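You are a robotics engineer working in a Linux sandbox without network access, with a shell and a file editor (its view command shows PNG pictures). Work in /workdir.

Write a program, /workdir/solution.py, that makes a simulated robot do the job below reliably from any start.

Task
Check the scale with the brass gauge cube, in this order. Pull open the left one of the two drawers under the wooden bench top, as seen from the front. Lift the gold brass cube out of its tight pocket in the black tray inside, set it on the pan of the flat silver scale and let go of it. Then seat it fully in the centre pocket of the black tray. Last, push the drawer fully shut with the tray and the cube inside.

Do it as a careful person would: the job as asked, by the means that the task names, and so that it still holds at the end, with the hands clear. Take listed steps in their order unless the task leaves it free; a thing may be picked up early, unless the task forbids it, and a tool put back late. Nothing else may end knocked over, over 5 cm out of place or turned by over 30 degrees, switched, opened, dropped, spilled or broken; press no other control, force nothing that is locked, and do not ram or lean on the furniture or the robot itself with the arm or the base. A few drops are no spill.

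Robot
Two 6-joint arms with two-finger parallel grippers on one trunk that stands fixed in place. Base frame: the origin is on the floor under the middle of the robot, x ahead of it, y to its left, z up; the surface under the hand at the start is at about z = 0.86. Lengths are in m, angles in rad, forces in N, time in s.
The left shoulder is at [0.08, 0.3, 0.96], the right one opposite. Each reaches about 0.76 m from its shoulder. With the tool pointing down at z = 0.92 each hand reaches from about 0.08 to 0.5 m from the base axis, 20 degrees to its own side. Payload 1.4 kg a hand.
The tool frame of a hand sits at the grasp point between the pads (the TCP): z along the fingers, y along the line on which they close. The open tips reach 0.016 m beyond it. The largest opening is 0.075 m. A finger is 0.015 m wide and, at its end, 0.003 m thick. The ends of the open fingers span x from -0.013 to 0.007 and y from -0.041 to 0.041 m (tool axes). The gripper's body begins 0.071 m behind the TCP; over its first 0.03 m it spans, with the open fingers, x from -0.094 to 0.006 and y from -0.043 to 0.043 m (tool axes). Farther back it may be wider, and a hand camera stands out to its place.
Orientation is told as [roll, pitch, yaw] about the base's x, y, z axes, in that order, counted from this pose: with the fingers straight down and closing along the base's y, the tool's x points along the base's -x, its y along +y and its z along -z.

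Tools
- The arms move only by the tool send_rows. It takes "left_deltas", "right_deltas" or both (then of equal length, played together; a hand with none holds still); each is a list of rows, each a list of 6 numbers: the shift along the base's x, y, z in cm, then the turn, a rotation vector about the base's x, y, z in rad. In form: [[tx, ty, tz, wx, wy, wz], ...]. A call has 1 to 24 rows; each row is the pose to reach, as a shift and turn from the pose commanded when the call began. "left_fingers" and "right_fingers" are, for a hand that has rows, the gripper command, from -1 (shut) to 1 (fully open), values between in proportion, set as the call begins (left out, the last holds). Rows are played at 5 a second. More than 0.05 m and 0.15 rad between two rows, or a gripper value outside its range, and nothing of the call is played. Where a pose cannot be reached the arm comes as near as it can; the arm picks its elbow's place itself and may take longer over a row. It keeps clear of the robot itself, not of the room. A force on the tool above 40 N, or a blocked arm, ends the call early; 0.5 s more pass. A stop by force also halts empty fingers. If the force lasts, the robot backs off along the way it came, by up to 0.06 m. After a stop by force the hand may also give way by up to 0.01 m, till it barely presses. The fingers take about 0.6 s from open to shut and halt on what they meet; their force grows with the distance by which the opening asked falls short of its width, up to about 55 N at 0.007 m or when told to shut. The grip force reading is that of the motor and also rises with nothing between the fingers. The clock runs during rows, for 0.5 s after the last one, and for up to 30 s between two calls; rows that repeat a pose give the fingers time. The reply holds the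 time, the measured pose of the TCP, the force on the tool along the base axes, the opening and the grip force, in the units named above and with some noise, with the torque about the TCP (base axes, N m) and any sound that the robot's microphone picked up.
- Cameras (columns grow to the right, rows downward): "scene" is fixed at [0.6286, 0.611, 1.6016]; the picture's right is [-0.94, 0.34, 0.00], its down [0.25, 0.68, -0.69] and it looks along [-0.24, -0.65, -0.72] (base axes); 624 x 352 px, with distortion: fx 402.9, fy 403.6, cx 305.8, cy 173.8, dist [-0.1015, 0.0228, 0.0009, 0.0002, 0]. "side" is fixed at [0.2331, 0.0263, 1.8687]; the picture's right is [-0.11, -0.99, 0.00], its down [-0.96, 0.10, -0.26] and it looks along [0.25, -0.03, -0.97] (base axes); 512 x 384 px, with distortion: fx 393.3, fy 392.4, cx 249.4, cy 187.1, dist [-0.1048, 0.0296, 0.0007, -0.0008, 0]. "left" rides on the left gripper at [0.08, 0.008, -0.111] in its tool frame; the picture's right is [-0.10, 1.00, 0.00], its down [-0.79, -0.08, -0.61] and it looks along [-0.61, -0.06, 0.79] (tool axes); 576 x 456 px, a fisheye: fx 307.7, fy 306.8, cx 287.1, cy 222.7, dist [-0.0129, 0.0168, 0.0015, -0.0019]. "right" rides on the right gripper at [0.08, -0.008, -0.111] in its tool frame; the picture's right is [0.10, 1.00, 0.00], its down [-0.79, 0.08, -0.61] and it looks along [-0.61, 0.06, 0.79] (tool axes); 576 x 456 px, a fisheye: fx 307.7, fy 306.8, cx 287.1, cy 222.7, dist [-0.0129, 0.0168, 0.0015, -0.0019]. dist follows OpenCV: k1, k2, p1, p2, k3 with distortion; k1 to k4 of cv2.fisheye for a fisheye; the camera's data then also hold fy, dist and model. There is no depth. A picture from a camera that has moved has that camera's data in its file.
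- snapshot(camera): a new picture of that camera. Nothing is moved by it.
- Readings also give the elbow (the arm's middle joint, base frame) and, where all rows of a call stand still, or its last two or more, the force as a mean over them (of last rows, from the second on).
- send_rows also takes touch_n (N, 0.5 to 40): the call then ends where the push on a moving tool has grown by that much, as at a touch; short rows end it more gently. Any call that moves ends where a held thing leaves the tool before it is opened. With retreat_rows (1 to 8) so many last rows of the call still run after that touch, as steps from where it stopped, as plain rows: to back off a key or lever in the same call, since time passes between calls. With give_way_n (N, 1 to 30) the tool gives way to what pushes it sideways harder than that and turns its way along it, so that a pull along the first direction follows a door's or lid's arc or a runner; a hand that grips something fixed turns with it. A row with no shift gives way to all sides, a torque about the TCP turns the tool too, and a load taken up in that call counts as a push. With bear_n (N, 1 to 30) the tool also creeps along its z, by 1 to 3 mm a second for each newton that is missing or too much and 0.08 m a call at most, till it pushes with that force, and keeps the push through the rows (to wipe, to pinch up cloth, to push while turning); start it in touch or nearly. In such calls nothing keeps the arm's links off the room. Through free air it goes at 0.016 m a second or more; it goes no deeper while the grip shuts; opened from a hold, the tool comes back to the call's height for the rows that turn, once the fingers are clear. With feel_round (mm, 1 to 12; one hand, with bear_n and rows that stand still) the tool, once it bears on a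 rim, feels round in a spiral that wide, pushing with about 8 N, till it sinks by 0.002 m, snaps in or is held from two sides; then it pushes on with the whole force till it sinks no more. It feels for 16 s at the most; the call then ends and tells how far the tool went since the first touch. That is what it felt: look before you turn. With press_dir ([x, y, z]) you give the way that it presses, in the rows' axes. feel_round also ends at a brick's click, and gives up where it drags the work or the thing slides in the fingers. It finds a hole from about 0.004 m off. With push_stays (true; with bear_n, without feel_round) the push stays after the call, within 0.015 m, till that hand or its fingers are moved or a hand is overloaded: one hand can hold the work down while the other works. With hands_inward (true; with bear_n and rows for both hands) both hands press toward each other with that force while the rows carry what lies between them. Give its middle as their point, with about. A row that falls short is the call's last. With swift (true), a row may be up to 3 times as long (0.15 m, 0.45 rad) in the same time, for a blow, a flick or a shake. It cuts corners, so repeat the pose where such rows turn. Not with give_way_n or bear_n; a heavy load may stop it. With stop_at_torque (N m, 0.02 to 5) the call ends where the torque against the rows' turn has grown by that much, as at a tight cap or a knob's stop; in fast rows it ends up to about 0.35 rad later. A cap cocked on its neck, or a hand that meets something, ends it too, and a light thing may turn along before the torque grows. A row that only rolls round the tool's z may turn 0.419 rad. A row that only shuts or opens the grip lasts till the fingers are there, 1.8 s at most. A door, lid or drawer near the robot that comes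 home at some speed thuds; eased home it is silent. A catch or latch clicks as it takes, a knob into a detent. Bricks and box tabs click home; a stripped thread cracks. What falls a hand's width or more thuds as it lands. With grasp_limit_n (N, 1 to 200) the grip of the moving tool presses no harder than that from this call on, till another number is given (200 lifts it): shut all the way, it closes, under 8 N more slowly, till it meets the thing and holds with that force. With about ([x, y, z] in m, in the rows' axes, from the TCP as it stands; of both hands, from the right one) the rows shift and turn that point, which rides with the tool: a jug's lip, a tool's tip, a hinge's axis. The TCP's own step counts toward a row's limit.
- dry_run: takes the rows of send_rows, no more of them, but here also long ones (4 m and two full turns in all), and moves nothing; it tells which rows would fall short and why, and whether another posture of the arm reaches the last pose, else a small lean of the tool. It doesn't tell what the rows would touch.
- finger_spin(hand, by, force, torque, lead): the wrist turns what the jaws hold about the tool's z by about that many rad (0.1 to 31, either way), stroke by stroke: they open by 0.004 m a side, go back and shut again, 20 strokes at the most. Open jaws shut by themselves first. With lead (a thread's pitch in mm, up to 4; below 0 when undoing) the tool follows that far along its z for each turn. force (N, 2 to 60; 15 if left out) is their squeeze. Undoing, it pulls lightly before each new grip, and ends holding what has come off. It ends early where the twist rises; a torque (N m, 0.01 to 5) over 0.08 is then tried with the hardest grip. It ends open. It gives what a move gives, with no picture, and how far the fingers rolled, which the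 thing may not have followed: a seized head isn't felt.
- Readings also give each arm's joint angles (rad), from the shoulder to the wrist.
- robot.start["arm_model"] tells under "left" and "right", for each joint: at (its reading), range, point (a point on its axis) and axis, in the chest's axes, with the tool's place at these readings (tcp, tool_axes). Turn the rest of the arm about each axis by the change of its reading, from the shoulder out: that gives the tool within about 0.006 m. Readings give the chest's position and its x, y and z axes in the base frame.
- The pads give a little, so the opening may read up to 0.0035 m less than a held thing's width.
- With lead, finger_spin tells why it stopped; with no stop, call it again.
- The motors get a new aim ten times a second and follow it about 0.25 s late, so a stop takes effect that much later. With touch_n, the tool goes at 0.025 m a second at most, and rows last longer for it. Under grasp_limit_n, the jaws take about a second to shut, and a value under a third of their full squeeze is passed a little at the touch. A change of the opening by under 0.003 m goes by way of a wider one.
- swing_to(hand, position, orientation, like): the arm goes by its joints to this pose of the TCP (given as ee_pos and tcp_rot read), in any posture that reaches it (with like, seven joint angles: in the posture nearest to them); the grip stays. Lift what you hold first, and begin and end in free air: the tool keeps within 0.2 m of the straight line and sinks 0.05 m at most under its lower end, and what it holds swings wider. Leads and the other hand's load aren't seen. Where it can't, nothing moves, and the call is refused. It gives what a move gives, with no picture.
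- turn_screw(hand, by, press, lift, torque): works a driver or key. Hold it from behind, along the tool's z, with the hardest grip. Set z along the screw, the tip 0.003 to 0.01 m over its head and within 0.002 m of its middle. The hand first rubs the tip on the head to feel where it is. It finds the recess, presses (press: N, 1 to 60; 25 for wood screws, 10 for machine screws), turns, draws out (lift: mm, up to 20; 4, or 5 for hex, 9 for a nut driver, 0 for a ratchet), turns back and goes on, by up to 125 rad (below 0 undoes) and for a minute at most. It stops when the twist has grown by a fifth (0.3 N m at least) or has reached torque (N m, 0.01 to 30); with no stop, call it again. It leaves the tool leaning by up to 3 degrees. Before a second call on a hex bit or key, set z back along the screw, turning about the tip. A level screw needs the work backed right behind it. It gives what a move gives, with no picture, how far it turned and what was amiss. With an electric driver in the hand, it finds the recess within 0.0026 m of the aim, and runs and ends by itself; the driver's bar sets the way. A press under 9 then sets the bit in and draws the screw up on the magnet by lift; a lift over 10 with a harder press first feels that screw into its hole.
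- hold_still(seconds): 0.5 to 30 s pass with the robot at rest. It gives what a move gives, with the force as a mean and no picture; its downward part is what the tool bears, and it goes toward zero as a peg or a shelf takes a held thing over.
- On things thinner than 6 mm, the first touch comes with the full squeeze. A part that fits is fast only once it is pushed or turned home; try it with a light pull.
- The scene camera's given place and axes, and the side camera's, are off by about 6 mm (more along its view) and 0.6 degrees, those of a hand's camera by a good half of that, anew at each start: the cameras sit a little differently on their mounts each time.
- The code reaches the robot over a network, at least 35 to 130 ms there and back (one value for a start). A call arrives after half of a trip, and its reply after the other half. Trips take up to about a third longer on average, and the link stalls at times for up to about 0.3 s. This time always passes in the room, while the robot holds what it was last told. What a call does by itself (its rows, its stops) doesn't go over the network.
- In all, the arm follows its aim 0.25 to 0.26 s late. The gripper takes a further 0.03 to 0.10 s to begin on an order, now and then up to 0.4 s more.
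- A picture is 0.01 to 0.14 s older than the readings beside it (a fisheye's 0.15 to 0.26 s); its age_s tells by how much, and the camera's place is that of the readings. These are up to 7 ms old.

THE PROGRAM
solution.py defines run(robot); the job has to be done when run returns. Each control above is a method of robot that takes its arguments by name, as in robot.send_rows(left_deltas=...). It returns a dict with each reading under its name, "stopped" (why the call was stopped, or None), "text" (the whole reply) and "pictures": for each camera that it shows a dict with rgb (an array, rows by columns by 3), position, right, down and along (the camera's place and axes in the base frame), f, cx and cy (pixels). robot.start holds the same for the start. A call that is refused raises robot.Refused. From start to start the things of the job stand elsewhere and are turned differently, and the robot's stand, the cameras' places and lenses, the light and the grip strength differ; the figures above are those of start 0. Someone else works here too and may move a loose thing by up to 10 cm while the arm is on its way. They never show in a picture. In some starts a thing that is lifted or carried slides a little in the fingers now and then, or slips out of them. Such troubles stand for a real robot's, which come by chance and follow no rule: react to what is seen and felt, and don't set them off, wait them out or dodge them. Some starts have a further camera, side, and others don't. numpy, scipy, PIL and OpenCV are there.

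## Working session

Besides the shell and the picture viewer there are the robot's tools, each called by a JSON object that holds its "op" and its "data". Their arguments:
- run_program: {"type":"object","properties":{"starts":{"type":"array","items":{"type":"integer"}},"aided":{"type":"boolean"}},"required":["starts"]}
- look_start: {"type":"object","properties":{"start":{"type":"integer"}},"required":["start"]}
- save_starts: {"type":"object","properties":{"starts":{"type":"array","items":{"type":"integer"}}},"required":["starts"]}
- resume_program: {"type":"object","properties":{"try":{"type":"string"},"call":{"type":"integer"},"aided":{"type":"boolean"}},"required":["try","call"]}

Start 0 reads:
time_s: 0.0
left_ee_pos: [0.3992, 0.2992, 0.886]
left_tcp_rot: [-0.005, -0.009, -0.005]
left_ft_force: [-0.9, -0.3, 0.5]
left_torque: [-0.02, -0.05, -0.01]
left_finger_gap: 0.0752
left_grip_force: 0.0
left_joint angles: [0.002, 0.466, 0.0, 1.623, 1.044, 1.566, -0.005]
left_elbow: [0.1982, 0.2996, 1.1968]
right_ee_pos: [0.3976, -0.2996, 0.8848]
right_tcp_rot: [-0.005, -0.004, 0.01]
right_ft_force: [-0.6, -0.1, -0.5]
right_torque: [0.0, 0.0, 0.01]
right_finger_gap: 0.075
right_grip_force: 0.1
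right_joint angles: [0.005, 0.466, 0.0, 1.628, 1.044, 1.576, -0.005]
right_elbow: [0.2003, -0.3005, 1.1971]
chest position: [-0.0001, 0.0001, 0.96]
chest axes: [[1.0, 0.0, 0.0], [0.0, 1.0, 0.0], [0.0, 0.0, 1.0]]
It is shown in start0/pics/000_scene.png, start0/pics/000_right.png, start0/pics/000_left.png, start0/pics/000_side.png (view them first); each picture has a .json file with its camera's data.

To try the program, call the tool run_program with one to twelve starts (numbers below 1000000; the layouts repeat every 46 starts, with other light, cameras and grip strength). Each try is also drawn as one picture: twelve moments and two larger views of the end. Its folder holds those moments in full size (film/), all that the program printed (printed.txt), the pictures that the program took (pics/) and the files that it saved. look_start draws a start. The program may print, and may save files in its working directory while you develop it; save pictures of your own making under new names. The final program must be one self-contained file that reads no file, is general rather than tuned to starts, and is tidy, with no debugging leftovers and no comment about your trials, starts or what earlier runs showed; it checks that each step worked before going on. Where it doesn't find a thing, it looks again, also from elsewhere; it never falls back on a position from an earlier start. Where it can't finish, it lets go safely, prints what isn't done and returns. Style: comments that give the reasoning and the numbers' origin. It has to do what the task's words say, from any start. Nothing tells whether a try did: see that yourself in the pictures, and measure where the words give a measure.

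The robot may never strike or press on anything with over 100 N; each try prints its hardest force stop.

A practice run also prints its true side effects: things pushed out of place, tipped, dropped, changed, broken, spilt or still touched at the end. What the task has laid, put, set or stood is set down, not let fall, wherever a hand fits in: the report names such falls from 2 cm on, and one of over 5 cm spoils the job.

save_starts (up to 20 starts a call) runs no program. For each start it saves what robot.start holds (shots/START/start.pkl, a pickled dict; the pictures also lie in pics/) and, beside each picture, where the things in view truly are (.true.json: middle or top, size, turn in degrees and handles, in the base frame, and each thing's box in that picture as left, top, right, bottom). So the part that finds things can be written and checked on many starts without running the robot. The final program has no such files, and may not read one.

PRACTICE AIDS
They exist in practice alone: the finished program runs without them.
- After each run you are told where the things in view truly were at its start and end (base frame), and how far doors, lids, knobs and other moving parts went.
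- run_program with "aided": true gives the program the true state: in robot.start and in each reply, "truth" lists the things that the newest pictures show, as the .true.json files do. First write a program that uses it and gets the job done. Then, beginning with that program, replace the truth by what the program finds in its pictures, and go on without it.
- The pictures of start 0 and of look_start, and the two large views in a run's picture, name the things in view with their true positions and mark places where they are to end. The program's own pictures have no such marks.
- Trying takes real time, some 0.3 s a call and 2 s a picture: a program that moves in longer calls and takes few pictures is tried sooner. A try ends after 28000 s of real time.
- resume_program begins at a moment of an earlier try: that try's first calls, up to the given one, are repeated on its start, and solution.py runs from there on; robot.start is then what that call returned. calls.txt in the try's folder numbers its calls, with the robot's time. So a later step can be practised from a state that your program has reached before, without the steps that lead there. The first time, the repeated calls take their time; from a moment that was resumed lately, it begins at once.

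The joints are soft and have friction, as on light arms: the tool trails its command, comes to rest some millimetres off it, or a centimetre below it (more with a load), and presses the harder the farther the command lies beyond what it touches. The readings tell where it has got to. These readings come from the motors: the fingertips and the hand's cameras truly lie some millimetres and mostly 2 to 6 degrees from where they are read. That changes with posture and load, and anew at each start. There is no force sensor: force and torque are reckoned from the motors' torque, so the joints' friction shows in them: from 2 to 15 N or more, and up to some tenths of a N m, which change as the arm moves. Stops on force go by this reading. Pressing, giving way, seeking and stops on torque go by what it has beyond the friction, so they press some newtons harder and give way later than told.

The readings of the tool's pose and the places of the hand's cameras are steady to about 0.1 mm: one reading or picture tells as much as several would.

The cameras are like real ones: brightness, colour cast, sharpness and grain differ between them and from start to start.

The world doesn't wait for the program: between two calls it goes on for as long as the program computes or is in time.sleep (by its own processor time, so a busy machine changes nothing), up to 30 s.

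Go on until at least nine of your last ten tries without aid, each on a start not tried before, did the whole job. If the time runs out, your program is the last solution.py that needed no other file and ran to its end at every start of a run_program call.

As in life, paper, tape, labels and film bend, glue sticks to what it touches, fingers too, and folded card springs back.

```bash
cd /workdir; ls -laR . | head -50; for f in start0/pics/*.json; do echo $f; cat $f; echo; done; nproc; free -g; python3 -c "import cv2, scipy, numpy; print(cv2.__version__, scipy.__version__, numpy.__version__)"; pip list 2>/dev/null
```

```text
.:
total 16
drwxr-xr-x  4 agent agent 4096 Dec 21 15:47 .
drwxr-xr-x 22 root  root  4096 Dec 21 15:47 ..
drwxr-xr-x  2 agent agent 4096 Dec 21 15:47 pics
drwxr-xr-x  3 agent agent 4096 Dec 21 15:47 start0

./pics:
total 8
drwxr-xr-x 2 agent agent 4096 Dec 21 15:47 .
drwxr-xr-x 4 agent agent 4096 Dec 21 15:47 ..

./start0:
total 12
drwxr-xr-x 3 agent agent 4096 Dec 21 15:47 .
drwxr-xr-x 4 agent agent 4096 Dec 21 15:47 ..
drwxr-xr-x 2 agent agent 4096 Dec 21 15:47 pics

./start0/pics:
total 1248
drwxr-xr-x 2 agent agent   4096 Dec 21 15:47 .
drwxr-xr-x 3 agent agent   4096 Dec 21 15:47 ..
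-rw-r--r-- 1 agent agent    275 Jan  1  1970 000_left.json
-rw-r--r-- 1 agent agent 310630 Jan  1  1970 000_left.png
-rw-r--r-- 1 agent agent    276 Jan  1  1970 000_right.json
-rw-r--r-- 1 agent agent 325249 Jan  1  1970 000_right.png
-rw-r--r-- 1 agent agent    274 Jan  1  1970 000_scene.json
-rw-r--r-- 1 agent agent 332860 Jan  1  1970 000_scene.png
-rw-r--r-- 1 agent agent    277 Jan  1  1970 000_side.json
-rw-r--r-- 1 agent agent 276180 Jan  1  1970 000_side.png
start0/pics/000_left.json
{"position": [0.3179, 0.3072, 0.9963], "right": [0.103, 0.9947, -0.0053], "down": [0.781, -0.0775, 0.6197], "along": [0.6159, -0.0681, -0.7848], "f": 307.7, "cx": 287.1, "cy": 222.7, "fy": 306.8, "dist": [-0.0129, 0.0168, 0.0015, -0.0019], "model": "fisheye", "age_s": 0.163}
start0/pics/000_right.json
{"position": [0.3179, -0.3074, 0.9959], "right": [-0.1079, 0.9942, -0.0061], "down": [0.784, 0.0889, 0.6144], "along": [0.6113, 0.0615, -0.7891], "f": 307.7, "cx": 287.1, "cy": 222.7, "fy": 306.8, "dist": [-0.0129, 0.0168, 0.0015, -0.0019], "model": "fisheye", "age_s": 0.192}
start0/pics/000_scene.json
{"position": [0.6286, 0.611, 1.6016], "right": [-0.9395, 0.3425, 0.0], "down": [0.2468, 0.677, -0.6934], "along": [-0.2375, -0.6515, -0.7206], "f": 402.9, "cx": 305.8, "cy": 173.8, "fy": 403.6, "dist": [-0.1015, 0.0228, 0.0009, 0.0002, 0], "model": "radial", "age_s": 0.136}
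start0/pics/000_side.json
{"position": [0.2331, 0.0263, 1.8687], "right": [-0.1082, -0.9941, 0.0], "down": [-0.961, 0.1046, -0.2561], "along": [0.2546, -0.0277, -0.9666], "f": 393.3, "cx": 249.4, "cy": 187.1, "fy": 392.4, "dist": [-0.1048, 0.0296, 0.0007, -0.0008, 0], "model": "radial", "age_s": 0.125}
2
               total        used        free      shared  buff/cache   available
Mem:               3           0           3           0           0           3
Swap:              0           0           0
4.12.0 1.16.1 2.3.5
```

View /workdir/start0/pics/000_scene.png

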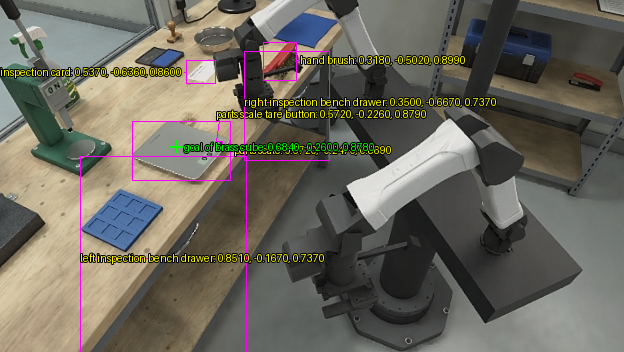

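View /workdir/start0/pics/000_side.png

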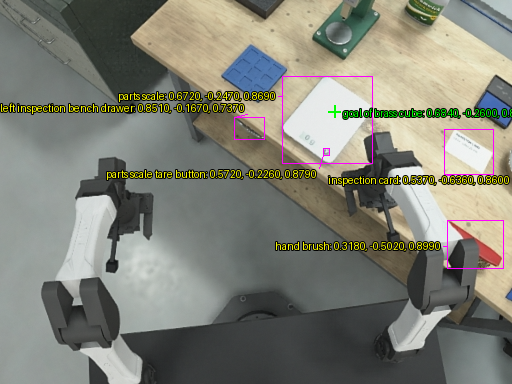

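View /workdir/start0/pics/000_left.png

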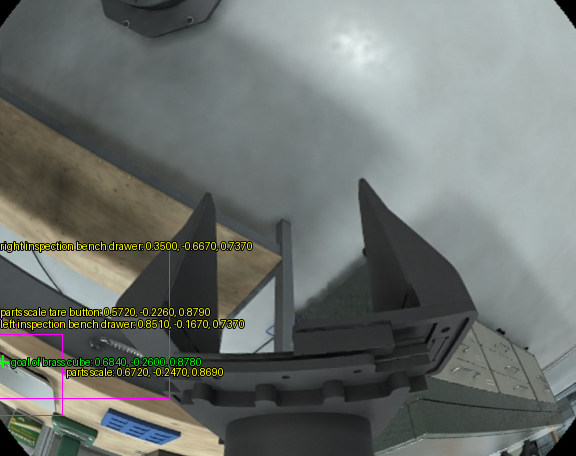

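View /workdir/start0/pics/000_right.png

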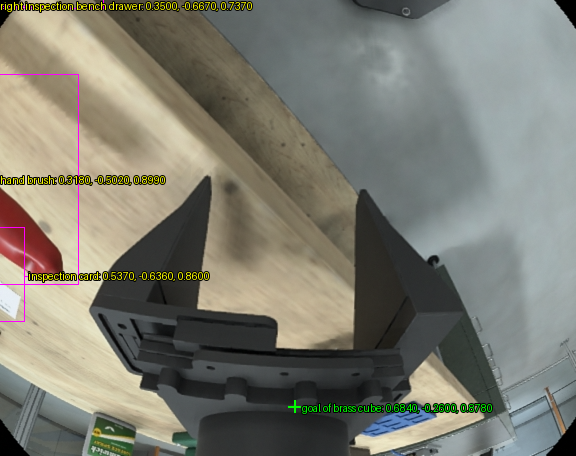

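{"op": "save_starts", "data": {"starts": [0,1,2,3,4,5,6,7,8,9,10,11,12,13,14,15,16,17,18,19]}}

```text
shots/0: start.pkl, pics/000_scene.true.json, pics/000_right.true.json, pics/000_left.true.json, pics/000_side.true.json
shots/1: start.pkl, pics/000_scene.true.json, pics/000_right.true.json, pics/000_left.true.json, pics/000_side.true.json
shots/2: start.pkl, pics/000_scene.true.json, pics/000_right.true.json, pics/000_left.true.json, pics/000_side.true.json
shots/3: start.pkl, pics/000_scene.true.json, pics/000_right.true.json, pics/000_left.true.json, pics/000_side.true.json
shots/4: start.pkl, pics/000_scene.true.json, pics/000_right.true.json, pics/000_left.true.json, pics/000_side.true.json
shots/5: start.pkl, pics/000_scene.true.json, pics/000_right.true.json, pics/000_left.true.json, pics/000_side.true.json
shots/6: start.pkl, pics/000_scene.true.json, pics/000_right.true.json, pics/000_left.true.json, pics/000_side.true.json
shots/7: start.pkl, pics/000_scene.true.json, pics/000_right.true.json, pics/000_left.true.json, pics/000_side.true.json
shots/8: start.pkl, pics/000_scene.true.json, pics/000_right.true.json, pics/000_left.true.json, pics/000_side.true.json
shots/9: start.pkl, pics/000_scene.true.json, pics/000_right.true.json, pics/000_left.true.json, pics/000_side.true.json
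shots/10: start.pkl, pics/000_scene.true.json, pics/000_right.true.json, pics/000_left.true.json, pics/000_side.true.json
shots/11: start.pkl, pics/000_scene.true.json, pics/000_right.true.json, pics/000_left.true.json, pics/000_side.true.json
shots/12: start.pkl, pics/000_scene.true.json, pics/000_right.true.json, pics/000_left.true.json, pics/000_side.true.json
shots/13: start.pkl, pics/000_scene.true.json, pics/000_right.true.json, pics/000_left.true.json, pics/000_side.true.json
shots/14: start.pkl, pics/000_scene.true.json, pics/000_right.true.json, pics/000_left.true.json, pics/000_side.true.json
shots/15: start.pkl, pics/000_scene.true.json, pics/000_right.true.json, pics/000_left.true.json, pics/000_side.true.json
shots/16: start.pkl, pics/000_scene.true.json, pics/000_right.true.json, pics/000_left.true.json, pics/000_side.true.json
shots/17: start.pkl, pics/000_scene.true.json, pics/000_right.true.json, pics/000_left.true.json, pics/000_side.true.json
shots/18: start.pkl, pics/000_scene.true.json, pics/000_right.true.json, pics/000_left.true.json, pics/000_side.true.json
shots/19: start.pkl, pics/000_scene.true.json, pics/000_right.true.json, pics/000_left.true.json, pics/000_side.true.json
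```

{"op": "save_starts", "data": {"starts": [20,21,22,23,24,25,26,27,28,29,30,31,32,33,34,35,36,37,38,39]}}

```text
shots/20: start.pkl, pics/000_scene.true.json, pics/000_right.true.json, pics/000_left.true.json, pics/000_side.true.json
shots/21: start.pkl, pics/000_scene.true.json, pics/000_right.true.json, pics/000_left.true.json, pics/000_side.true.json
shots/22: start.pkl, pics/000_scene.true.json, pics/000_right.true.json, pics/000_left.true.json, pics/000_side.true.json
shots/23: start.pkl, pics/000_scene.true.json, pics/000_right.true.json, pics/000_left.true.json, pics/000_side.true.json
shots/24: start.pkl, pics/000_scene.true.json, pics/000_right.true.json, pics/000_left.true.json, pics/000_side.true.json
shots/25: start.pkl, pics/000_scene.true.json, pics/000_right.true.json, pics/000_left.true.json, pics/000_side.true.json
shots/26: start.pkl, pics/000_scene.true.json, pics/000_right.true.json, pics/000_left.true.json, pics/000_side.true.json
shots/27: start.pkl, pics/000_scene.true.json, pics/000_right.true.json, pics/000_left.true.json, pics/000_side.true.json
shots/28: start.pkl, pics/000_scene.true.json, pics/000_right.true.json, pics/000_left.true.json, pics/000_side.true.json
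shots/29: start.pkl, pics/000_scene.true.json, pics/000_right.true.json, pics/000_left.true.json, pics/000_side.true.json
shots/30: start.pkl, pics/000_scene.true.json, pics/000_right.true.json, pics/000_left.true.json, pics/000_side.true.json
shots/31: start.pkl, pics/000_scene.true.json, pics/000_right.true.json, pics/000_left.true.json, pics/000_side.true.json
shots/32: start.pkl, pics/000_scene.true.json, pics/000_right.true.json, pics/000_left.true.json, pics/000_side.true.json
shots/33: start.pkl, pics/000_scene.true.json, pics/000_right.true.json, pics/000_left.true.json, pics/000_side.true.json
shots/34: start.pkl, pics/000_scene.true.json, pics/000_right.true.json, pics/000_left.true.json, pics/000_side.true.json
shots/35: start.pkl, pics/000_scene.true.json, pics/000_right.true.json, pics/000_left.true.json, pics/000_side.true.json
shots/36: start.pkl, pics/000_scene.true.json, pics/000_right.true.json, pics/000_left.true.json, pics/000_side.true.json
shots/37: start.pkl, pics/000_scene.true.json, pics/000_right.true.json, pics/000_left.true.json, pics/000_side.true.json
shots/38: start.pkl, pics/000_scene.true.json, pics/000_right.true.json, pics/000_left.true.json, pics/000_side.true.json
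shots/39: start.pkl, pics/000_scene.true.json, pics/000_right.true.json, pics/000_left.true.json, pics/000_side.true.json
```

{"op": "save_starts", "data": {"starts": [40,41,42,43,44,45,46,47,48,49,50,51,52,53,54,55,56,57,58,59]}}

```text
shots/40: start.pkl, pics/000_scene.true.json, pics/000_right.true.json, pics/000_left.true.json, pics/000_side.true.json
shots/41: start.pkl, pics/000_scene.true.json, pics/000_right.true.json, pics/000_left.true.json, pics/000_side.true.json
shots/42: start.pkl, pics/000_scene.true.json, pics/000_right.true.json, pics/000_left.true.json, pics/000_side.true.json
shots/43: start.pkl, pics/000_scene.true.json, pics/000_right.true.json, pics/000_left.true.json, pics/000_side.true.json
shots/44: start.pkl, pics/000_scene.true.json, pics/000_right.true.json, pics/000_left.true.json, pics/000_side.true.json
shots/45: start.pkl, pics/000_scene.true.json, pics/000_right.true.json, pics/000_left.true.json, pics/000_side.true.json
shots/46: start.pkl, pics/000_scene.true.json, pics/000_right.true.json, pics/000_left.true.json, pics/000_side.true.json
shots/47: start.pkl, pics/000_scene.true.json, pics/000_right.true.json, pics/000_left.true.json, pics/000_side.true.json
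shots/48: start.pkl, pics/000_scene.true.json, pics/000_right.true.json, pics/000_left.true.json, pics/000_side.true.json
shots/49: start.pkl, pics/000_scene.true.json, pics/000_right.true.json, pics/000_left.true.json, pics/000_side.true.json
shots/50: start.pkl, pics/000_scene.true.json, pics/000_right.true.json, pics/000_left.true.json, pics/000_side.true.json
shots/51: start.pkl, pics/000_scene.true.json, pics/000_right.true.json, pics/000_left.true.json, pics/000_side.true.json
shots/52: start.pkl, pics/000_scene.true.json, pics/000_right.true.json, pics/000_left.true.json, pics/000_side.true.json
shots/53: start.pkl, pics/000_scene.true.json, pics/000_right.true.json, pics/000_left.true.json, pics/000_side.true.json
shots/54: start.pkl, pics/000_scene.true.json, pics/000_right.true.json, pics/000_left.true.json, pics/000_side.true.json
shots/55: start.pkl, pics/000_scene.true.json, pics/000_right.true.json, pics/000_left.true.json, pics/000_side.true.json
shots/56: start.pkl, pics/000_scene.true.json, pics/000_right.true.json, pics/000_left.true.json, pics/000_side.true.json
shots/57: start.pkl, pics/000_scene.true.json, pics/000_right.true.json, pics/000_left.true.json, pics/000_side.true.json
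shots/58: start.pkl, pics/000_scene.true.json, pics/000_right.true.json, pics/000_left.true.json, pics/000_side.true.json
shots/59: start.pkl, pics/000_scene.true.json, pics/000_right.true.json, pics/000_left.true.json, pics/000_side.true.json
```

```bash
cd /workdir; ls shots/0 shots/0/pics; cat shots/0/pics/000_scene.true.json; echo; cat shots/0/pics/000_side.true.json; echo; python3 -c "
import pickle
s=pickle.load(open('shots/0/start.pkl','rb'))
for k,v in s.items():
    if k=='pictures':
        for c,p in v.items(): print(c,{a:(b if a!='rgb' else b.shape) for a,b in p.items()})
    else: print(repr(k),':',v)
"
```

```text
shots/0:
pics
start.pkl

shots/0/pics:
000_left.json
000_left.png
000_left.true.json
000_right.json
000_right.png
000_right.true.json
000_scene.json
000_scene.png
000_scene.true.json
000_side.json
000_side.png
000_side.true.json
{"time_s": 0.0, "things": [{"name": "left inspection bench drawer", "centre": [0.851, -0.167, 0.737], "handles": [[0.714, -0.03, 0.758]], "moves": "slides", "axis": [-0.71, 0.71, 0.0], "now": 0.0, "shut_open": [0.0, 0.445], "box": [80, 156, 246, 365]}, {"name": "parts scale pan", "top": [0.684, -0.26, 0.878], "size": [0.146, 0.14], "yaw": -135.0}, {"name": "parts scale tare button", "centre": [0.572, -0.226, 0.879], "handles": [[0.572, -0.226, 0.881]], "moves": "slides", "axis": [0.0, 0.0, -1.0], "now": -0.0, "shut_open": [0.0, 0.002], "box": [216, 141, 222, 145]}, {"name": "hand brush", "centre": [0.318, -0.502, 0.899], "size": [0.284, 0.036, 0.078], "yaw": -132.0, "tilt": 0, "foot_top_z": [0.86, 0.938], "handles": [[0.375, -0.439, 0.923]], "box": [263, 42, 296, 80]}, {"name": "parts scale", "centre": [0.672, -0.247, 0.869], "size": [0.17, 0.22, 0.018], "yaw": -135.0, "tilt": 0, "foot_top_z": [0.86, 0.878], "box": [132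, 121, 230, 180]}, {"name": "inspection card", "centre": [0.537, -0.636, 0.86], "size": [0.127, 0.076, 0.0], "yaw": -131.0, "tilt": 0, "foot_top_z": [0.86, 0.86], "box": [186, 60, 215, 83]}, {"name": "right inspection bench drawer", "centre": [0.35, -0.667, 0.737], "handles": [[0.214, -0.53, 0.758]], "moves": "slides", "axis": [-0.71, 0.71, 0.0], "now": 0.0, "shut_open": [0.0, 0.445], "box": [244, 51, 329, 160]}]}
{"time_s": 0.0, "things": [{"name": "left inspection bench drawer", "centre": [0.851, -0.167, 0.737], "handles": [[0.714, -0.03, 0.758]], "moves": "slides", "axis": [-0.71, 0.71, 0.0], "now": 0.0, "shut_open": [0.0, 0.445], "box": [234, 117, 264, 139]}, {"name": "parts scale pan", "top": [0.684, -0.26, 0.878], "size": [0.146, 0.14], "yaw": -135.0}, {"name": "parts scale tare button", "centre": [0.572, -0.226, 0.879], "handles": [[0.572, -0.226, 0.881]], "moves": "slides", "axis": [0.0, 0.0, -1.0], "now": -0.0, "shut_open": [0.0, 0.002], "box": [323, 148, 329, 155]}, {"name": "hand brush", "centre": [0.318, -0.502, 0.899], "size": [0.284, 0.036, 0.078], "yaw": -132.0, "tilt": 0, "foot_top_z": [0.86, 0.938], "handles": [[0.375, -0.439, 0.923]], "box": [447, 220, 503, 268]}, {"name": "parts scale", "centre": [0.672, -0.247, 0.869], "size": [0.17, 0.22, 0.018], "yaw": -135.0, "tilt": 0, "foot_top_z": [0.86, 0.878], "box": [282, 76, 372, 163]}, {"name": "inspection card", "centre": [0.537, -0.636, 0.86], "size": [0.127, 0.076, 0.0], "yaw": -131.0, "tilt": 0, "foot_top_z": [0.86, 0.86], "box": [444, 129, 493, 174]}, {"name": "right inspection bench drawer", "centre": [0.35, -0.667, 0.737], "handles": [[0.214, -0.53, 0.758]], "moves": "slides", "axis": [-0.71, 0.71, 0.0], "now": 0.0, "shut_open": [0.0, 0.445]}]}
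'stopped' : None
'text' : time_s: 0.0
left_ee_pos: [0.3992, 0.2992, 0.886]
left_tcp_rot: [-0.005, -0.009, -0.005]
left_ft_force: [-0.9, -0.3, 0.5]
left_torque: [-0.02, -0.05, -0.01]
left_finger_gap: 0.0752
left_grip_force: 0.0
left_joint angles: [0.002, 0.466, 0.0, 1.623, 1.044, 1.566, -0.005]
left_elbow: [0.1982, 0.2996, 1.1968]
right_ee_pos: [0.3976, -0.2996, 0.8848]
right_tcp_rot: [-0.005, -0.004, 0.01]
right_ft_force: [-0.6, -0.1, -0.5]
right_torque: [0.0, 0.0, 0.01]
right_finger_gap: 0.075
right_grip_force: 0.1
right_joint angles: [0.005, 0.466, 0.0, 1.628, 1.044, 1.576, -0.005]
right_elbow: [0.2003, -0.3005, 1.1971]
chest position: [-0.0001, 0.0001, 0.96]
chest axes: [[1.0, 0.0, 0.0], [0.0, 1.0, 0.0], [0.0, 0.0, 1.0]]
'time_s' : 0.0
'left_ee_pos' : [0.3992, 0.2992, 0.886]
'left_tcp_rot' : [-0.005, -0.009, -0.005]
'left_ft_force' : [-0.9, -0.3, 0.5]
'left_torque' : [-0.02, -0.05, -0.01]
'left_finger_gap' : 0.0752
'left_grip_force' : 0.0
'left_joint angles' : [0.002, 0.466, 0.0, 1.623, 1.044, 1.566, -0.005]
'left_elbow' : [0.1982, 0.2996, 1.1968]
'right_ee_pos' : [0.3976, -0.2996, 0.8848]
'right_tcp_rot' : [-0.005, -0.004, 0.01]
'right_ft_force' : [-0.6, -0.1, -0.5]
'right_torque' : [0.0, 0.0, 0.01]
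'right_finger_gap' : 0.075
'right_grip_force' : 0.1
'right_joint angles' : [0.005, 0.466, 0.0, 1.628, 1.044, 1.576, -0.005]
'right_elbow' : [0.2003, -0.3005, 1.1971]
'chest position' : [-0.0001, 0.0001, 0.96]
'chest axes' : [[1.0, 0.0, 0.0], [0.0, 1.0, 0.0], [0.0, 0.0, 1.0]]
scene {'position': array([0.6286, 0.611 , 1.6016]), 'right': array([-0.9395,  0.3425,  0.    ]), 'down': array([ 0.2468,  0.677 , -0.6934]), 'along': array([-0.2375, -0.6515, -0.7206]), 'f': 402.9, 'cx': 305.8, 'cy': 173.8, 'fy': 403.6, 'dist': array([-0.1015,  0.0228,  0.0009,  0.0002,  0.    ]), 'model': 'radial', 'age_s': 0.136, 'rgb': (352, 624, 3)}
right {'position': array([ 0.3179, -0.3074,  0.9959]), 'right': array([-0.1079,  0.9942, -0.0061]), 'down': array([0.784 , 0.0889, 0.6144]), 'along': array([ 0.6113,  0.0615, -0.7891]), 'f': 307.7, 'cx': 287.1, 'cy': 222.7, 'fy': 306.8, 'dist': array([-0.0129,  0.0168,  0.0015, -0.0019]), 'model': 'fisheye', 'age_s': 0.192, 'rgb': (456, 576, 3)}
left {'position': array([0.3179, 0.3072, 0.9963]), 'right': array([ 0.103 ,  0.9947, -0.0053]), 'down': array([ 0.781 , -0.0775,  0.6197]), 'along': array([ 0.6159, -0.0681, -0.7848]), 'f': 307.7, 'cx': 287.1, 'cy': 222.7, 'fy': 306.8, 'dist': array([-0.0129,  0.0168,  0.0015, -0.0019]), 'model': 'fisheye', 'age_s': 0.163, 'rgb': (456, 576, 3)}
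side {'position': array([0.2331, 0.0263, 1.8687]), 'right': array([-0.1082, -0.9941,  0.    ]), 'down': array([-0.961 ,  0.1046, -0.2561]), 'along': array([ 0.2546, -0.0277, -0.9666]), 'f': 393.3, 'cx': 249.4, 'cy': 187.1, 'fy': 392.4, 'dist': array([-0.1048,  0.0296,  0.0007, -0.0008,  0.    ]), 'model': 'radial', 'age_s': 0.125, 'rgb': (384, 512, 3)}
'arm_model' : {'left': {'at': [0.00087, 0.4653, 0.0, 1.62351, 1.04371, 1.56521, -0.00471], 'range': [[-2.58309, 3.01942], [-1.53589, 2.05949], [0.0, 0.0], [0.03491, 3.05433], [-1.53589, 1.53589], [0.03491, 3.10669], [-2.05949, 2.05949]], 'point': [[0.06, 0.3, -0.0409], [0.08, 0.3, 0.0], [0.08, 0.3, 0.0], [0.1985, 0.2998, 0.2359], [0.441, 0.2996, 0.1667], [0.4812, 0.2996, 0.0931], [0.442, 0.2995, 0.0574]], 'axis': [[0.0, 0.0, -1.0], [0.0009, 1.0, 0.0], [0.0, 0.0, 0.0], [0.0009, 1.0, 0.0], [0.0009, 1.0, 0.0], [1.0, -0.0009, 0.0091], [-0.0091, 0.0055, 0.9999]], 'slides': [False, False, False, False, False, False, False], 'tcp': [0.3992, 0.299, -0.0739], 'tool_axes': [[-0.9999, 0.0056, -0.0091], [0.0057, 1.0, -0.0055], [0.0091, -0.0055, -0.9999]]}, 'right': {'at': [0.00454, 0.4667, 0.0, 1.62787, 1.04371, 1.57603, -0.00559], 'range': [[-2.58309, 3.01942], [-1.53589, 2.05949], [0.0, 0.0], [0.03491, 3.05433], [-1.53589, 1.53589], [0.03491, 3.10669], [-2.05949, 2.05949]], 'point': [[0.06, -0.3, -0.0409], [0.08, -0.2999, 0.0], [0.08, -0.2999, 0.0], [0.1988, -0.2994, 0.2358], [0.441, -0.2983, 0.1652], [0.4807, -0.2981, 0.0913], [0.4413, -0.2985, 0.0559]], 'axis': [[0.0, 0.0, 1.0], [-0.0045, 1.0, 0.0], [0.0, 0.0, 0.0], [-0.0045, 1.0, 0.0], [-0.0045, 1.0, 0.0], [-1.0, -0.0045, -0.0032], [0.0032, -0.0052, -1.0]], 'slides': [False, False, False, False, False, False, False], 'tcp': [0.3977, -0.2996, -0.0753], 'tool_axes': [[-0.9999, -0.0101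, -0.0031], [-0.0101, 0.9999, -0.0052], [0.0032, -0.0052, -1.0]]}}
```

```bash
cd /workdir; mkdir -p tools; cat > tools/truth.py <<'E'
import json,glob,pickle,numpy as np
def truth(i):
    T={}
    for f in glob.glob(f'/workdir/shots/{i}/pics/*.true.json'):
        for t in json.load(open(f))['things']: T[t['name']]=t
    return T
def start(i): return pickle.load(open(f'/workdir/shots/{i}/start.pkl','rb'))
E
python3 -c "
import sys; sys.path.insert(0,'tools')
from truth import *
names=set()
for i in range(60):
    T=truth(i); s=start(i); names|=set(T)
    d=T.get('left inspection bench drawer',{}); p=T.get('parts scale pan',{}); r=T.get('right inspection bench drawer',{})
    sc=T.get('parts scale',{})
    print(i,d.get('handles'),d.get('axis'),d.get('shut_open'),'R',r.get('handles'),'pan',p.get('top'),p.get('yaw'),p.get('size'),sc.get('size'), s['left_ee_pos'],s['chest position'][2],list(s['pictures']))
print(names)
"
```

```text
0 [[0.714, -0.03, 0.758]] [-0.71, 0.71, 0.0] [0.0, 0.445] R [[0.214, -0.53, 0.758]] pan [0.684, -0.26, 0.878] -135.0 [0.146, 0.14] [0.17, 0.22, 0.018] [0.3992, 0.2992, 0.886] 0.96 ['scene', 'right', 'left', 'side']
1 [[0.676, 0.034, 0.758]] [-1.0, 0.0, 0.0] [0.0, 0.445] R None pan [0.818, -0.15, 0.878] -90.0 [0.146, 0.14] None [0.2582, 0.0917, 1.002] 0.9601 ['scene', 'right', 'left', 'side']
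2 [[0.643, -0.171, 0.758]] [-0.71, 0.71, 0.0] [0.0, 0.445] R None pan [0.614, -0.402, 0.878] -135.0 [0.146, 0.14] [0.17, 0.22, 0.018] [0.3053, 0.2998, 1.0333] 0.96 ['scene', 'right', 'left', 'side']
3 [[0.626, -0.016, 0.758]] [-1.0, 0.0, 0.0] [0.0, 0.445] R None pan [0.768, -0.2, 0.878] -90.0 [0.146, 0.14] None [0.398, 0.2995, 0.882] 0.9603 ['scene', 'right', 'left', 'side']
4 [[0.643, -0.1, 0.758]] [-0.71, 0.71, 0.0] [0.0, 0.445] R [[0.143, -0.601, 0.758]] pan [0.614, -0.331, 0.878] -135.0 [0.146, 0.14] [0.17, 0.22, 0.018] [0.3059, 0.2981, 1.0319] 0.9601 ['scene', 'right', 'left', 'side']
5 [[0.676, 0.034, 0.758]] [-1.0, 0.0, 0.0] [0.0, 0.445] R None pan [0.818, -0.15, 0.878] -90.0 [0.146, 0.14] None [0.2687, 0.0518, 1.0024] 0.9601 ['scene', 'right', 'left', 'side']
6 [[0.676, 0.034, 0.758]] [-1.0, 0.0, 0.0] [0.0, 0.445] R None pan [0.818, -0.15, 0.878] -90.0 [0.146, 0.14] None [0.3064, 0.3, 1.0332] 0.9599 ['scene', 'right', 'left', 'side']
7 [[0.676, 0.334, 0.758]] [-1.0, 0.0, 0.0] [0.0, 0.445] R None pan [0.818, 0.15, 0.878] -90.0 [0.146, 0.14] None [0.3003, 0.2551, 1.0332] 0.96 ['scene', 'right', 'left', 'side']
8 [[0.676, 0.034, 0.758]] [-1.0, 0.0, 0.0] [0.0, 0.445] R None pan [0.818, -0.15, 0.878] -90.0 [0.146, 0.14] None [0.2554, 0.0928, 1.0023] 0.9599 ['scene', 'right', 'left', 'side']
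9 [[0.714, -0.03, 0.758]] [-0.71, 0.71, 0.0] [0.0, 0.445] R None pan [0.684, -0.26, 0.878] -135.0 [0.146, 0.14] None [0.3061, 0.3003, 1.0331] 0.9601 ['scene', 'right', 'left', 'side']
10 [[0.626, 0.084, 0.758]] [-1.0, 0.0, 0.0] [0.0, 0.445] R None pan [0.768, -0.1, 0.878] -90.0 [0.146, 0.14] [0.17, 0.22, 0.018] [0.245, 0.1161, 1.0327] 0.9599 ['scene', 'right', 'left', 'side']
11 [[0.626, 0.184, 0.758]] [-1.0, 0.0, 0.0] [0.0, 0.445] R None pan [0.768, 0.0, 0.878] -90.0 [0.146, 0.14] None [0.2397, 0.132, 1.0342] 0.9598 ['scene', 'right', 'left', 'side']
12 [[0.714, -0.03, 0.758]] [-0.71, 0.71, 0.0] [0.0, 0.445] R [[0.214, -0.53, 0.758]] pan [0.684, -0.26, 0.878] -135.0 [0.146, 0.14] [0.17, 0.22, 0.018] [0.3962, 0.2998, 0.8876] 0.9599 ['scene', 'right', 'left', 'side']
13 [[0.676, 0.034, 0.758]] [-1.0, 0.0, 0.0] [0.0, 0.445] R None pan [0.818, -0.15, 0.878] -90.0 [0.146, 0.14] None [0.2603, 0.0843, 1.0017] 0.96 ['scene', 'right', 'left', 'side']
14 [[0.714, 0.041, 0.758]] [-0.71, 0.71, 0.0] [0.0, 0.445] R [[0.214, -0.46, 0.758]] pan [0.684, -0.19, 0.878] -135.0 [0.146, 0.14] [0.17, 0.22, 0.018] [0.2819, 0.1801, 1.033] 0.9599 ['scene', 'right', 'left', 'side']
15 [[0.75, 0.006, 0.758]] [-0.71, 0.71, 0.0] [0.0, 0.445] R None pan [0.72, -0.225, 0.878] -135.0 [0.146, 0.14] None [0.3066, 0.3024, 1.0309] 0.96 ['scene', 'right', 'left', 'side']
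16 [[0.626, 0.184, 0.758]] [-1.0, 0.0, 0.0] [0.0, 0.445] R None pan [0.768, 0.0, 0.878] -90.0 [0.146, 0.14] None [0.2448, 0.1223, 1.0331] 0.9599 ['scene', 'right', 'left', 'side']
17 [[0.676, 0.034, 0.758]] [-1.0, 0.0, 0.0] [0.0, 0.445] R None pan [0.818, -0.15, 0.878] -90.0 [0.146, 0.14] None [0.2637, 0.0741, 1.0021] 0.96 ['scene', 'right', 'left', 'side']
18 [[0.679, 0.006, 0.758]] [-0.71, 0.71, 0.0] [0.0, 0.445] R [[0.178, -0.495, 0.758]] pan [0.649, -0.225, 0.878] -135.0 [0.146, 0.14] [0.17, 0.22, 0.018] [0.2488, 0.1146, 1.0329] 0.9601 ['scene', 'right', 'left', 'side']
19 [[0.626, -0.016, 0.758]] [-1.0, 0.0, 0.0] [0.0, 0.445] R None pan [0.768, -0.2, 0.878] -90.0 [0.146, 0.14] None [0.3062, 0.2989, 1.0332] 0.96 ['scene', 'right', 'left', 'side']
20 [[0.714, -0.1, 0.758]] [-0.71, 0.71, 0.0] [0.0, 0.445] R [[0.214, -0.601, 0.758]] pan [0.684, -0.331, 0.878] -135.0 [0.146, 0.14] None [0.3065, 0.3013, 1.0336] 0.9598 ['scene', 'right', 'left', 'side']
21 [[0.626, -0.016, 0.758]] [-1.0, 0.0, 0.0] [0.0, 0.445] R None pan [0.768, -0.2, 0.878] -90.0 [0.146, 0.14] None [0.3075, 0.2978, 1.0328] 0.96 ['scene', 'right', 'left', 'side']
22 [[0.676, 0.034, 0.758]] [-1.0, 0.0, 0.0] [0.0, 0.445] R None pan [0.818, -0.15, 0.878] -90.0 [0.146, 0.14] None [0.2625, 0.0776, 1.002] 0.9601 ['scene', 'right', 'left', 'side']
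23 [[0.643, -0.03, 0.758]] [-0.71, 0.71, 0.0] [0.0, 0.445] R [[0.143, -0.53, 0.758]] pan [0.614, -0.26, 0.878] -135.0 [0.146, 0.14] [0.17, 0.22, 0.018] [0.2418, 0.1254, 1.0336] 0.96 ['scene', 'right', 'left', 'side']
24 [[0.714, -0.03, 0.758]] [-0.71, 0.71, 0.0] [0.0, 0.445] R [[0.214, -0.53, 0.758]] pan [0.684, -0.26, 0.878] -135.0 [0.146, 0.14] [0.17, 0.22, 0.018] [0.2458, 0.1168, 1.0333] 0.9602 ['scene', 'right', 'left', 'side']
25 [[0.714, -0.03, 0.758]] [-0.71, 0.71, 0.0] [0.0, 0.445] R [[0.214, -0.53, 0.758]] pan [0.684, -0.26, 0.878] -135.0 [0.146, 0.14] [0.17, 0.22, 0.018] [0.3982, 0.2973, 0.8884] 0.96 ['scene', 'right', 'left', 'side']
26 [[0.626, -0.016, 0.758]] [-1.0, 0.0, 0.0] [0.0, 0.445] R None pan [0.768, -0.2, 0.878] -90.0 [0.146, 0.14] None [0.3061, 0.2993, 1.0332] 0.9602 ['scene', 'right', 'left', 'side']
27 [[0.679, 0.006, 0.758]] [-0.71, 0.71, 0.0] [0.0, 0.445] R None pan [0.649, -0.225, 0.878] -135.0 [0.146, 0.14] [0.17, 0.22, 0.018] [0.2454, 0.1226, 1.0331] 0.96 ['scene', 'right', 'left', 'side']
28 [[0.626, -0.116, 0.758]] [-1.0, 0.0, 0.0] [0.0, 0.445] R None pan [0.768, -0.3, 0.878] -90.0 [0.146, 0.14] None [0.3057, 0.3, 1.0333] 0.9599 ['scene', 'right', 'left', 'side']
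29 [[0.643, -0.1, 0.758]] [-0.71, 0.71, 0.0] [0.0, 0.445] R None pan [0.614, -0.331, 0.878] -135.0 [0.146, 0.14] [0.17, 0.22, 0.018] [0.3052, 0.2995, 1.0326] 0.96 ['scene', 'right', 'left', 'side']
30 [[0.643, -0.03, 0.758]] [-0.71, 0.71, 0.0] [0.0, 0.445] R [[0.143, -0.53, 0.758]] pan [0.614, -0.26, 0.878] -135.0 [0.146, 0.14] [0.17, 0.22, 0.018] [0.2407, 0.1271, 1.0339] 0.96 ['scene', 'right', 'left', 'side']
31 [[0.676, 0.034, 0.758]] [-1.0, 0.0, 0.0] [0.0, 0.445] R None pan [0.818, -0.15, 0.878] -90.0 [0.146, 0.14] None [0.2699, 0.0369, 1.0034] 0.9601 ['scene', 'right', 'left', 'side']
32 [[0.679, 0.006, 0.758]] [-0.71, 0.71, 0.0] [0.0, 0.445] R None pan [0.649, -0.225, 0.878] -135.0 [0.146, 0.14] [0.17, 0.22, 0.018] [0.3054, 0.2993, 1.0323] 0.9601 ['scene', 'right', 'left', 'side']
33 [[0.626, -0.016, 0.758]] [-1.0, 0.0, 0.0] [0.0, 0.445] R None pan [0.768, -0.2, 0.878] -90.0 [0.146, 0.14] None [0.3032, 0.2999, 1.0316] 0.96 ['scene', 'right', 'left', 'side']
34 [[0.626, -0.016, 0.758]] [-1.0, 0.0, 0.0] [0.0, 0.445] R None pan [0.768, -0.2, 0.878] -90.0 [0.146, 0.14] None [0.3055, 0.3014, 1.0328] 0.9601 ['scene', 'right', 'left', 'side']
35 [[0.679, 0.006, 0.758]] [-0.71, 0.71, 0.0] [0.0, 0.445] R [[0.178, -0.495, 0.758]] pan [0.649, -0.225, 0.878] -135.0 [0.146, 0.14] [0.17, 0.22, 0.018] [0.2709, 0.1937, 1.0336] 0.9599 ['scene', 'right', 'left', 'side']
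36 [[0.714, -0.03, 0.758]] [-0.71, 0.71, 0.0] [0.0, 0.445] R None pan [0.684, -0.26, 0.878] -135.0 [0.146, 0.14] [0.17, 0.22, 0.018] [0.3063, 0.3, 1.0322] 0.96 ['scene', 'right', 'left', 'side']
37 [[0.626, -0.016, 0.758]] [-1.0, 0.0, 0.0] [0.0, 0.445] R None pan [0.768, -0.2, 0.878] -90.0 [0.146, 0.14] None [0.3103, 0.3011, 1.0323] 0.9599 ['scene', 'right', 'left', 'side']
38 [[0.626, 0.184, 0.758]] [-1.0, 0.0, 0.0] [0.0, 0.445] R None pan [0.768, 0.0, 0.878] -90.0 [0.146, 0.14] None [0.2857, 0.1742, 1.0332] 0.9601 ['scene', 'right', 'left', 'side']
39 [[0.676, 0.034, 0.758]] [-1.0, 0.0, 0.0] [0.0, 0.445] R None pan [0.818, -0.15, 0.878] -90.0 [0.146, 0.14] None [0.2694, 0.0488, 1.0024] 0.9602 ['scene', 'right', 'left', 'side']
40 [[0.626, -0.016, 0.758]] [-1.0, 0.0, 0.0] [0.0, 0.445] R None pan [0.768, -0.2, 0.878] -90.0 [0.146, 0.14] None [0.3036, 0.3, 1.0317] 0.96 ['scene', 'right', 'left', 'side']
41 [[0.626, 0.084, 0.758]] [-1.0, 0.0, 0.0] [0.0, 0.445] R None pan [0.768, -0.1, 0.878] -90.0 [0.146, 0.14] [0.17, 0.22, 0.018] [0.3967, 0.2986, 0.886] 0.96 ['scene', 'right', 'left', 'side']
42 [[0.714, -0.03, 0.758]] [-0.71, 0.71, 0.0] [0.0, 0.445] R None pan [0.684, -0.26, 0.878] -135.0 [0.146, 0.14] None [0.3057, 0.3004, 1.0328] 0.9601 ['scene', 'right', 'left', 'side']
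43 [[0.626, -0.016, 0.758]] [-1.0, 0.0, 0.0] [0.0, 0.445] R None pan [0.768, -0.2, 0.878] -90.0 [0.146, 0.14] None [0.3061, 0.3, 1.0319] 0.96 ['scene', 'right', 'left', 'side']
44 [[0.714, -0.03, 0.758]] [-0.71, 0.71, 0.0] [0.0, 0.445] R [[0.214, -0.53, 0.758]] pan [0.684, -0.26, 0.878] -135.0 [0.146, 0.14] [0.17, 0.22, 0.018] [0.3976, 0.3002, 0.887] 0.96 ['scene', 'right', 'left', 'side']
45 [[0.626, -0.016, 0.758]] [-1.0, 0.0, 0.0] [0.0, 0.445] R None pan [0.768, -0.2, 0.878] -90.0 [0.146, 0.14] None [0.3067, 0.3019, 1.0305] 0.96 ['scene', 'right', 'left', 'side']
46 [[0.714, -0.03, 0.758]] [-0.71, 0.71, 0.0] [0.0, 0.445] R None pan [0.684, -0.26, 0.878] -135.0 [0.146, 0.14] [0.17, 0.22, 0.018] [0.2508, 0.1128, 1.0329] 0.9599 ['scene', 'right', 'left', 'side']
47 [[0.676, 0.034, 0.758]] [-1.0, 0.0, 0.0] [0.0, 0.445] R None pan [0.818, -0.15, 0.878] -90.0 [0.146, 0.14] None [0.269, 0.0489, 1.0026] 0.9602 ['scene', 'right', 'left', 'side']
48 [[0.643, -0.171, 0.758]] [-0.71, 0.71, 0.0] [0.0, 0.445] R None pan [0.614, -0.402, 0.878] -135.0 [0.146, 0.14] [0.17, 0.22, 0.018] [0.3052, 0.2997, 1.0333] 0.96 ['scene', 'right', 'left', 'side']
49 [[0.626, -0.016, 0.758]] [-1.0, 0.0, 0.0] [0.0, 0.445] R None pan [0.768, -0.2, 0.878] -90.0 [0.146, 0.14] None [0.3215, 0.2997, 1.0304] 0.96 ['scene', 'right', 'left', 'side']
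50 [[0.643, -0.1, 0.758]] [-0.71, 0.71, 0.0] [0.0, 0.445] R [[0.143, -0.601, 0.758]] pan [0.614, -0.331, 0.878] -135.0 [0.146, 0.14] [0.17, 0.22, 0.018] [0.3058, 0.3001, 1.0312] 0.9601 ['scene', 'right', 'left', 'side']
51 [[0.676, 0.034, 0.758]] [-1.0, 0.0, 0.0] [0.0, 0.445] R None pan [0.818, -0.15, 0.878] -90.0 [0.146, 0.14] None [0.2659, 0.0666, 1.0017] 0.96 ['scene', 'right', 'left', 'side']
52 [[0.676, 0.034, 0.758]] [-1.0, 0.0, 0.0] [0.0, 0.445] R None pan [0.818, -0.15, 0.878] -90.0 [0.146, 0.14] None [0.3986, 0.298, 0.8849] 0.9601 ['scene', 'right', 'left', 'side']
53 [[0.676, 0.334, 0.758]] [-1.0, 0.0, 0.0] [0.0, 0.445] R None pan [0.818, 0.15, 0.878] -90.0 [0.146, 0.14] None [0.2558, 0.3002, 1.0324] 0.9597 ['scene', 'right', 'left', 'side']
54 [[0.676, 0.034, 0.758]] [-1.0, 0.0, 0.0] [0.0, 0.445] R None pan [0.818, -0.15, 0.878] -90.0 [0.146, 0.14] None [0.2572, 0.0956, 1.0018] 0.96 ['scene', 'right', 'left', 'side']
55 [[0.714, -0.03, 0.758]] [-0.71, 0.71, 0.0] [0.0, 0.445] R None pan [0.684, -0.26, 0.878] -135.0 [0.146, 0.14] None [0.3062, 0.3004, 1.032] 0.96 ['scene', 'right', 'left', 'side']
56 [[0.626, 0.084, 0.758]] [-1.0, 0.0, 0.0] [0.0, 0.445] R None pan [0.768, -0.1, 0.878] -90.0 [0.146, 0.14] [0.17, 0.22, 0.018] [0.2405, 0.1269, 1.0331] 0.9601 ['scene', 'right', 'left', 'side']
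57 [[0.626, 0.184, 0.758]] [-1.0, 0.0, 0.0] [0.0, 0.445] R None pan [0.768, 0.0, 0.878] -90.0 [0.146, 0.14] None [0.272, 0.1939, 1.0337] 0.96 ['scene', 'right', 'left', 'side']
58 [[0.714, -0.03, 0.758]] [-0.71, 0.71, 0.0] [0.0, 0.445] R [[0.214, -0.53, 0.758]] pan [0.684, -0.26, 0.878] -135.0 [0.146, 0.14] [0.17, 0.22, 0.018] [0.3963, 0.2999, 0.8878] 0.96 ['scene', 'right', 'left', 'side']
59 [[0.676, 0.034, 0.758]] [-1.0, 0.0, 0.0] [0.0, 0.445] R None pan [0.818, -0.15, 0.878] -90.0 [0.146, 0.14] None [0.2624, 0.0769, 1.0021] 0.9601 ['scene', 'right', 'left', 'side']
{'reject dish', 'parts scale tare button', 'left inspection bench drawer', 'hand brush', 'right inspection bench drawer', 'parts scale pan', 'parts scale', 'microfibre cloth', 'ink pad', 'inspection card', 'blue cube tray'}
```

```bash
cd /workdir; python3 -c "
import sys; sys.path.insert(0,'tools')
from truth import *
import cv2
for cam in ['scene','side']:
  for b in range(3):
    ims=[]
    for i in range(b*16,b*16+16):
        s=start(i); im=s['pictures'][cam]['rgb'][:,:,::-1].copy()
        im=cv2.resize(im,(480,int(480*im.shape[0]/im.shape[1])),interpolation=cv2.INTER_AREA)
        cv2.putText(im,str(i),(5,20),0,0.7,(0,0,255),2); ims.append(im)
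    h=max(x.shape[0] for x in ims)
    ims=[np.pad(x,((0,h-x.shape[0]),(0,0),(0,0))) for x in ims]
    cv2.imwrite(f'pics/m_{cam}_{b}.png',np.vstack([np.hstack(ims[k*4:k*4+4]) for k in range(4)]))
"
```

```text
(no output)
```

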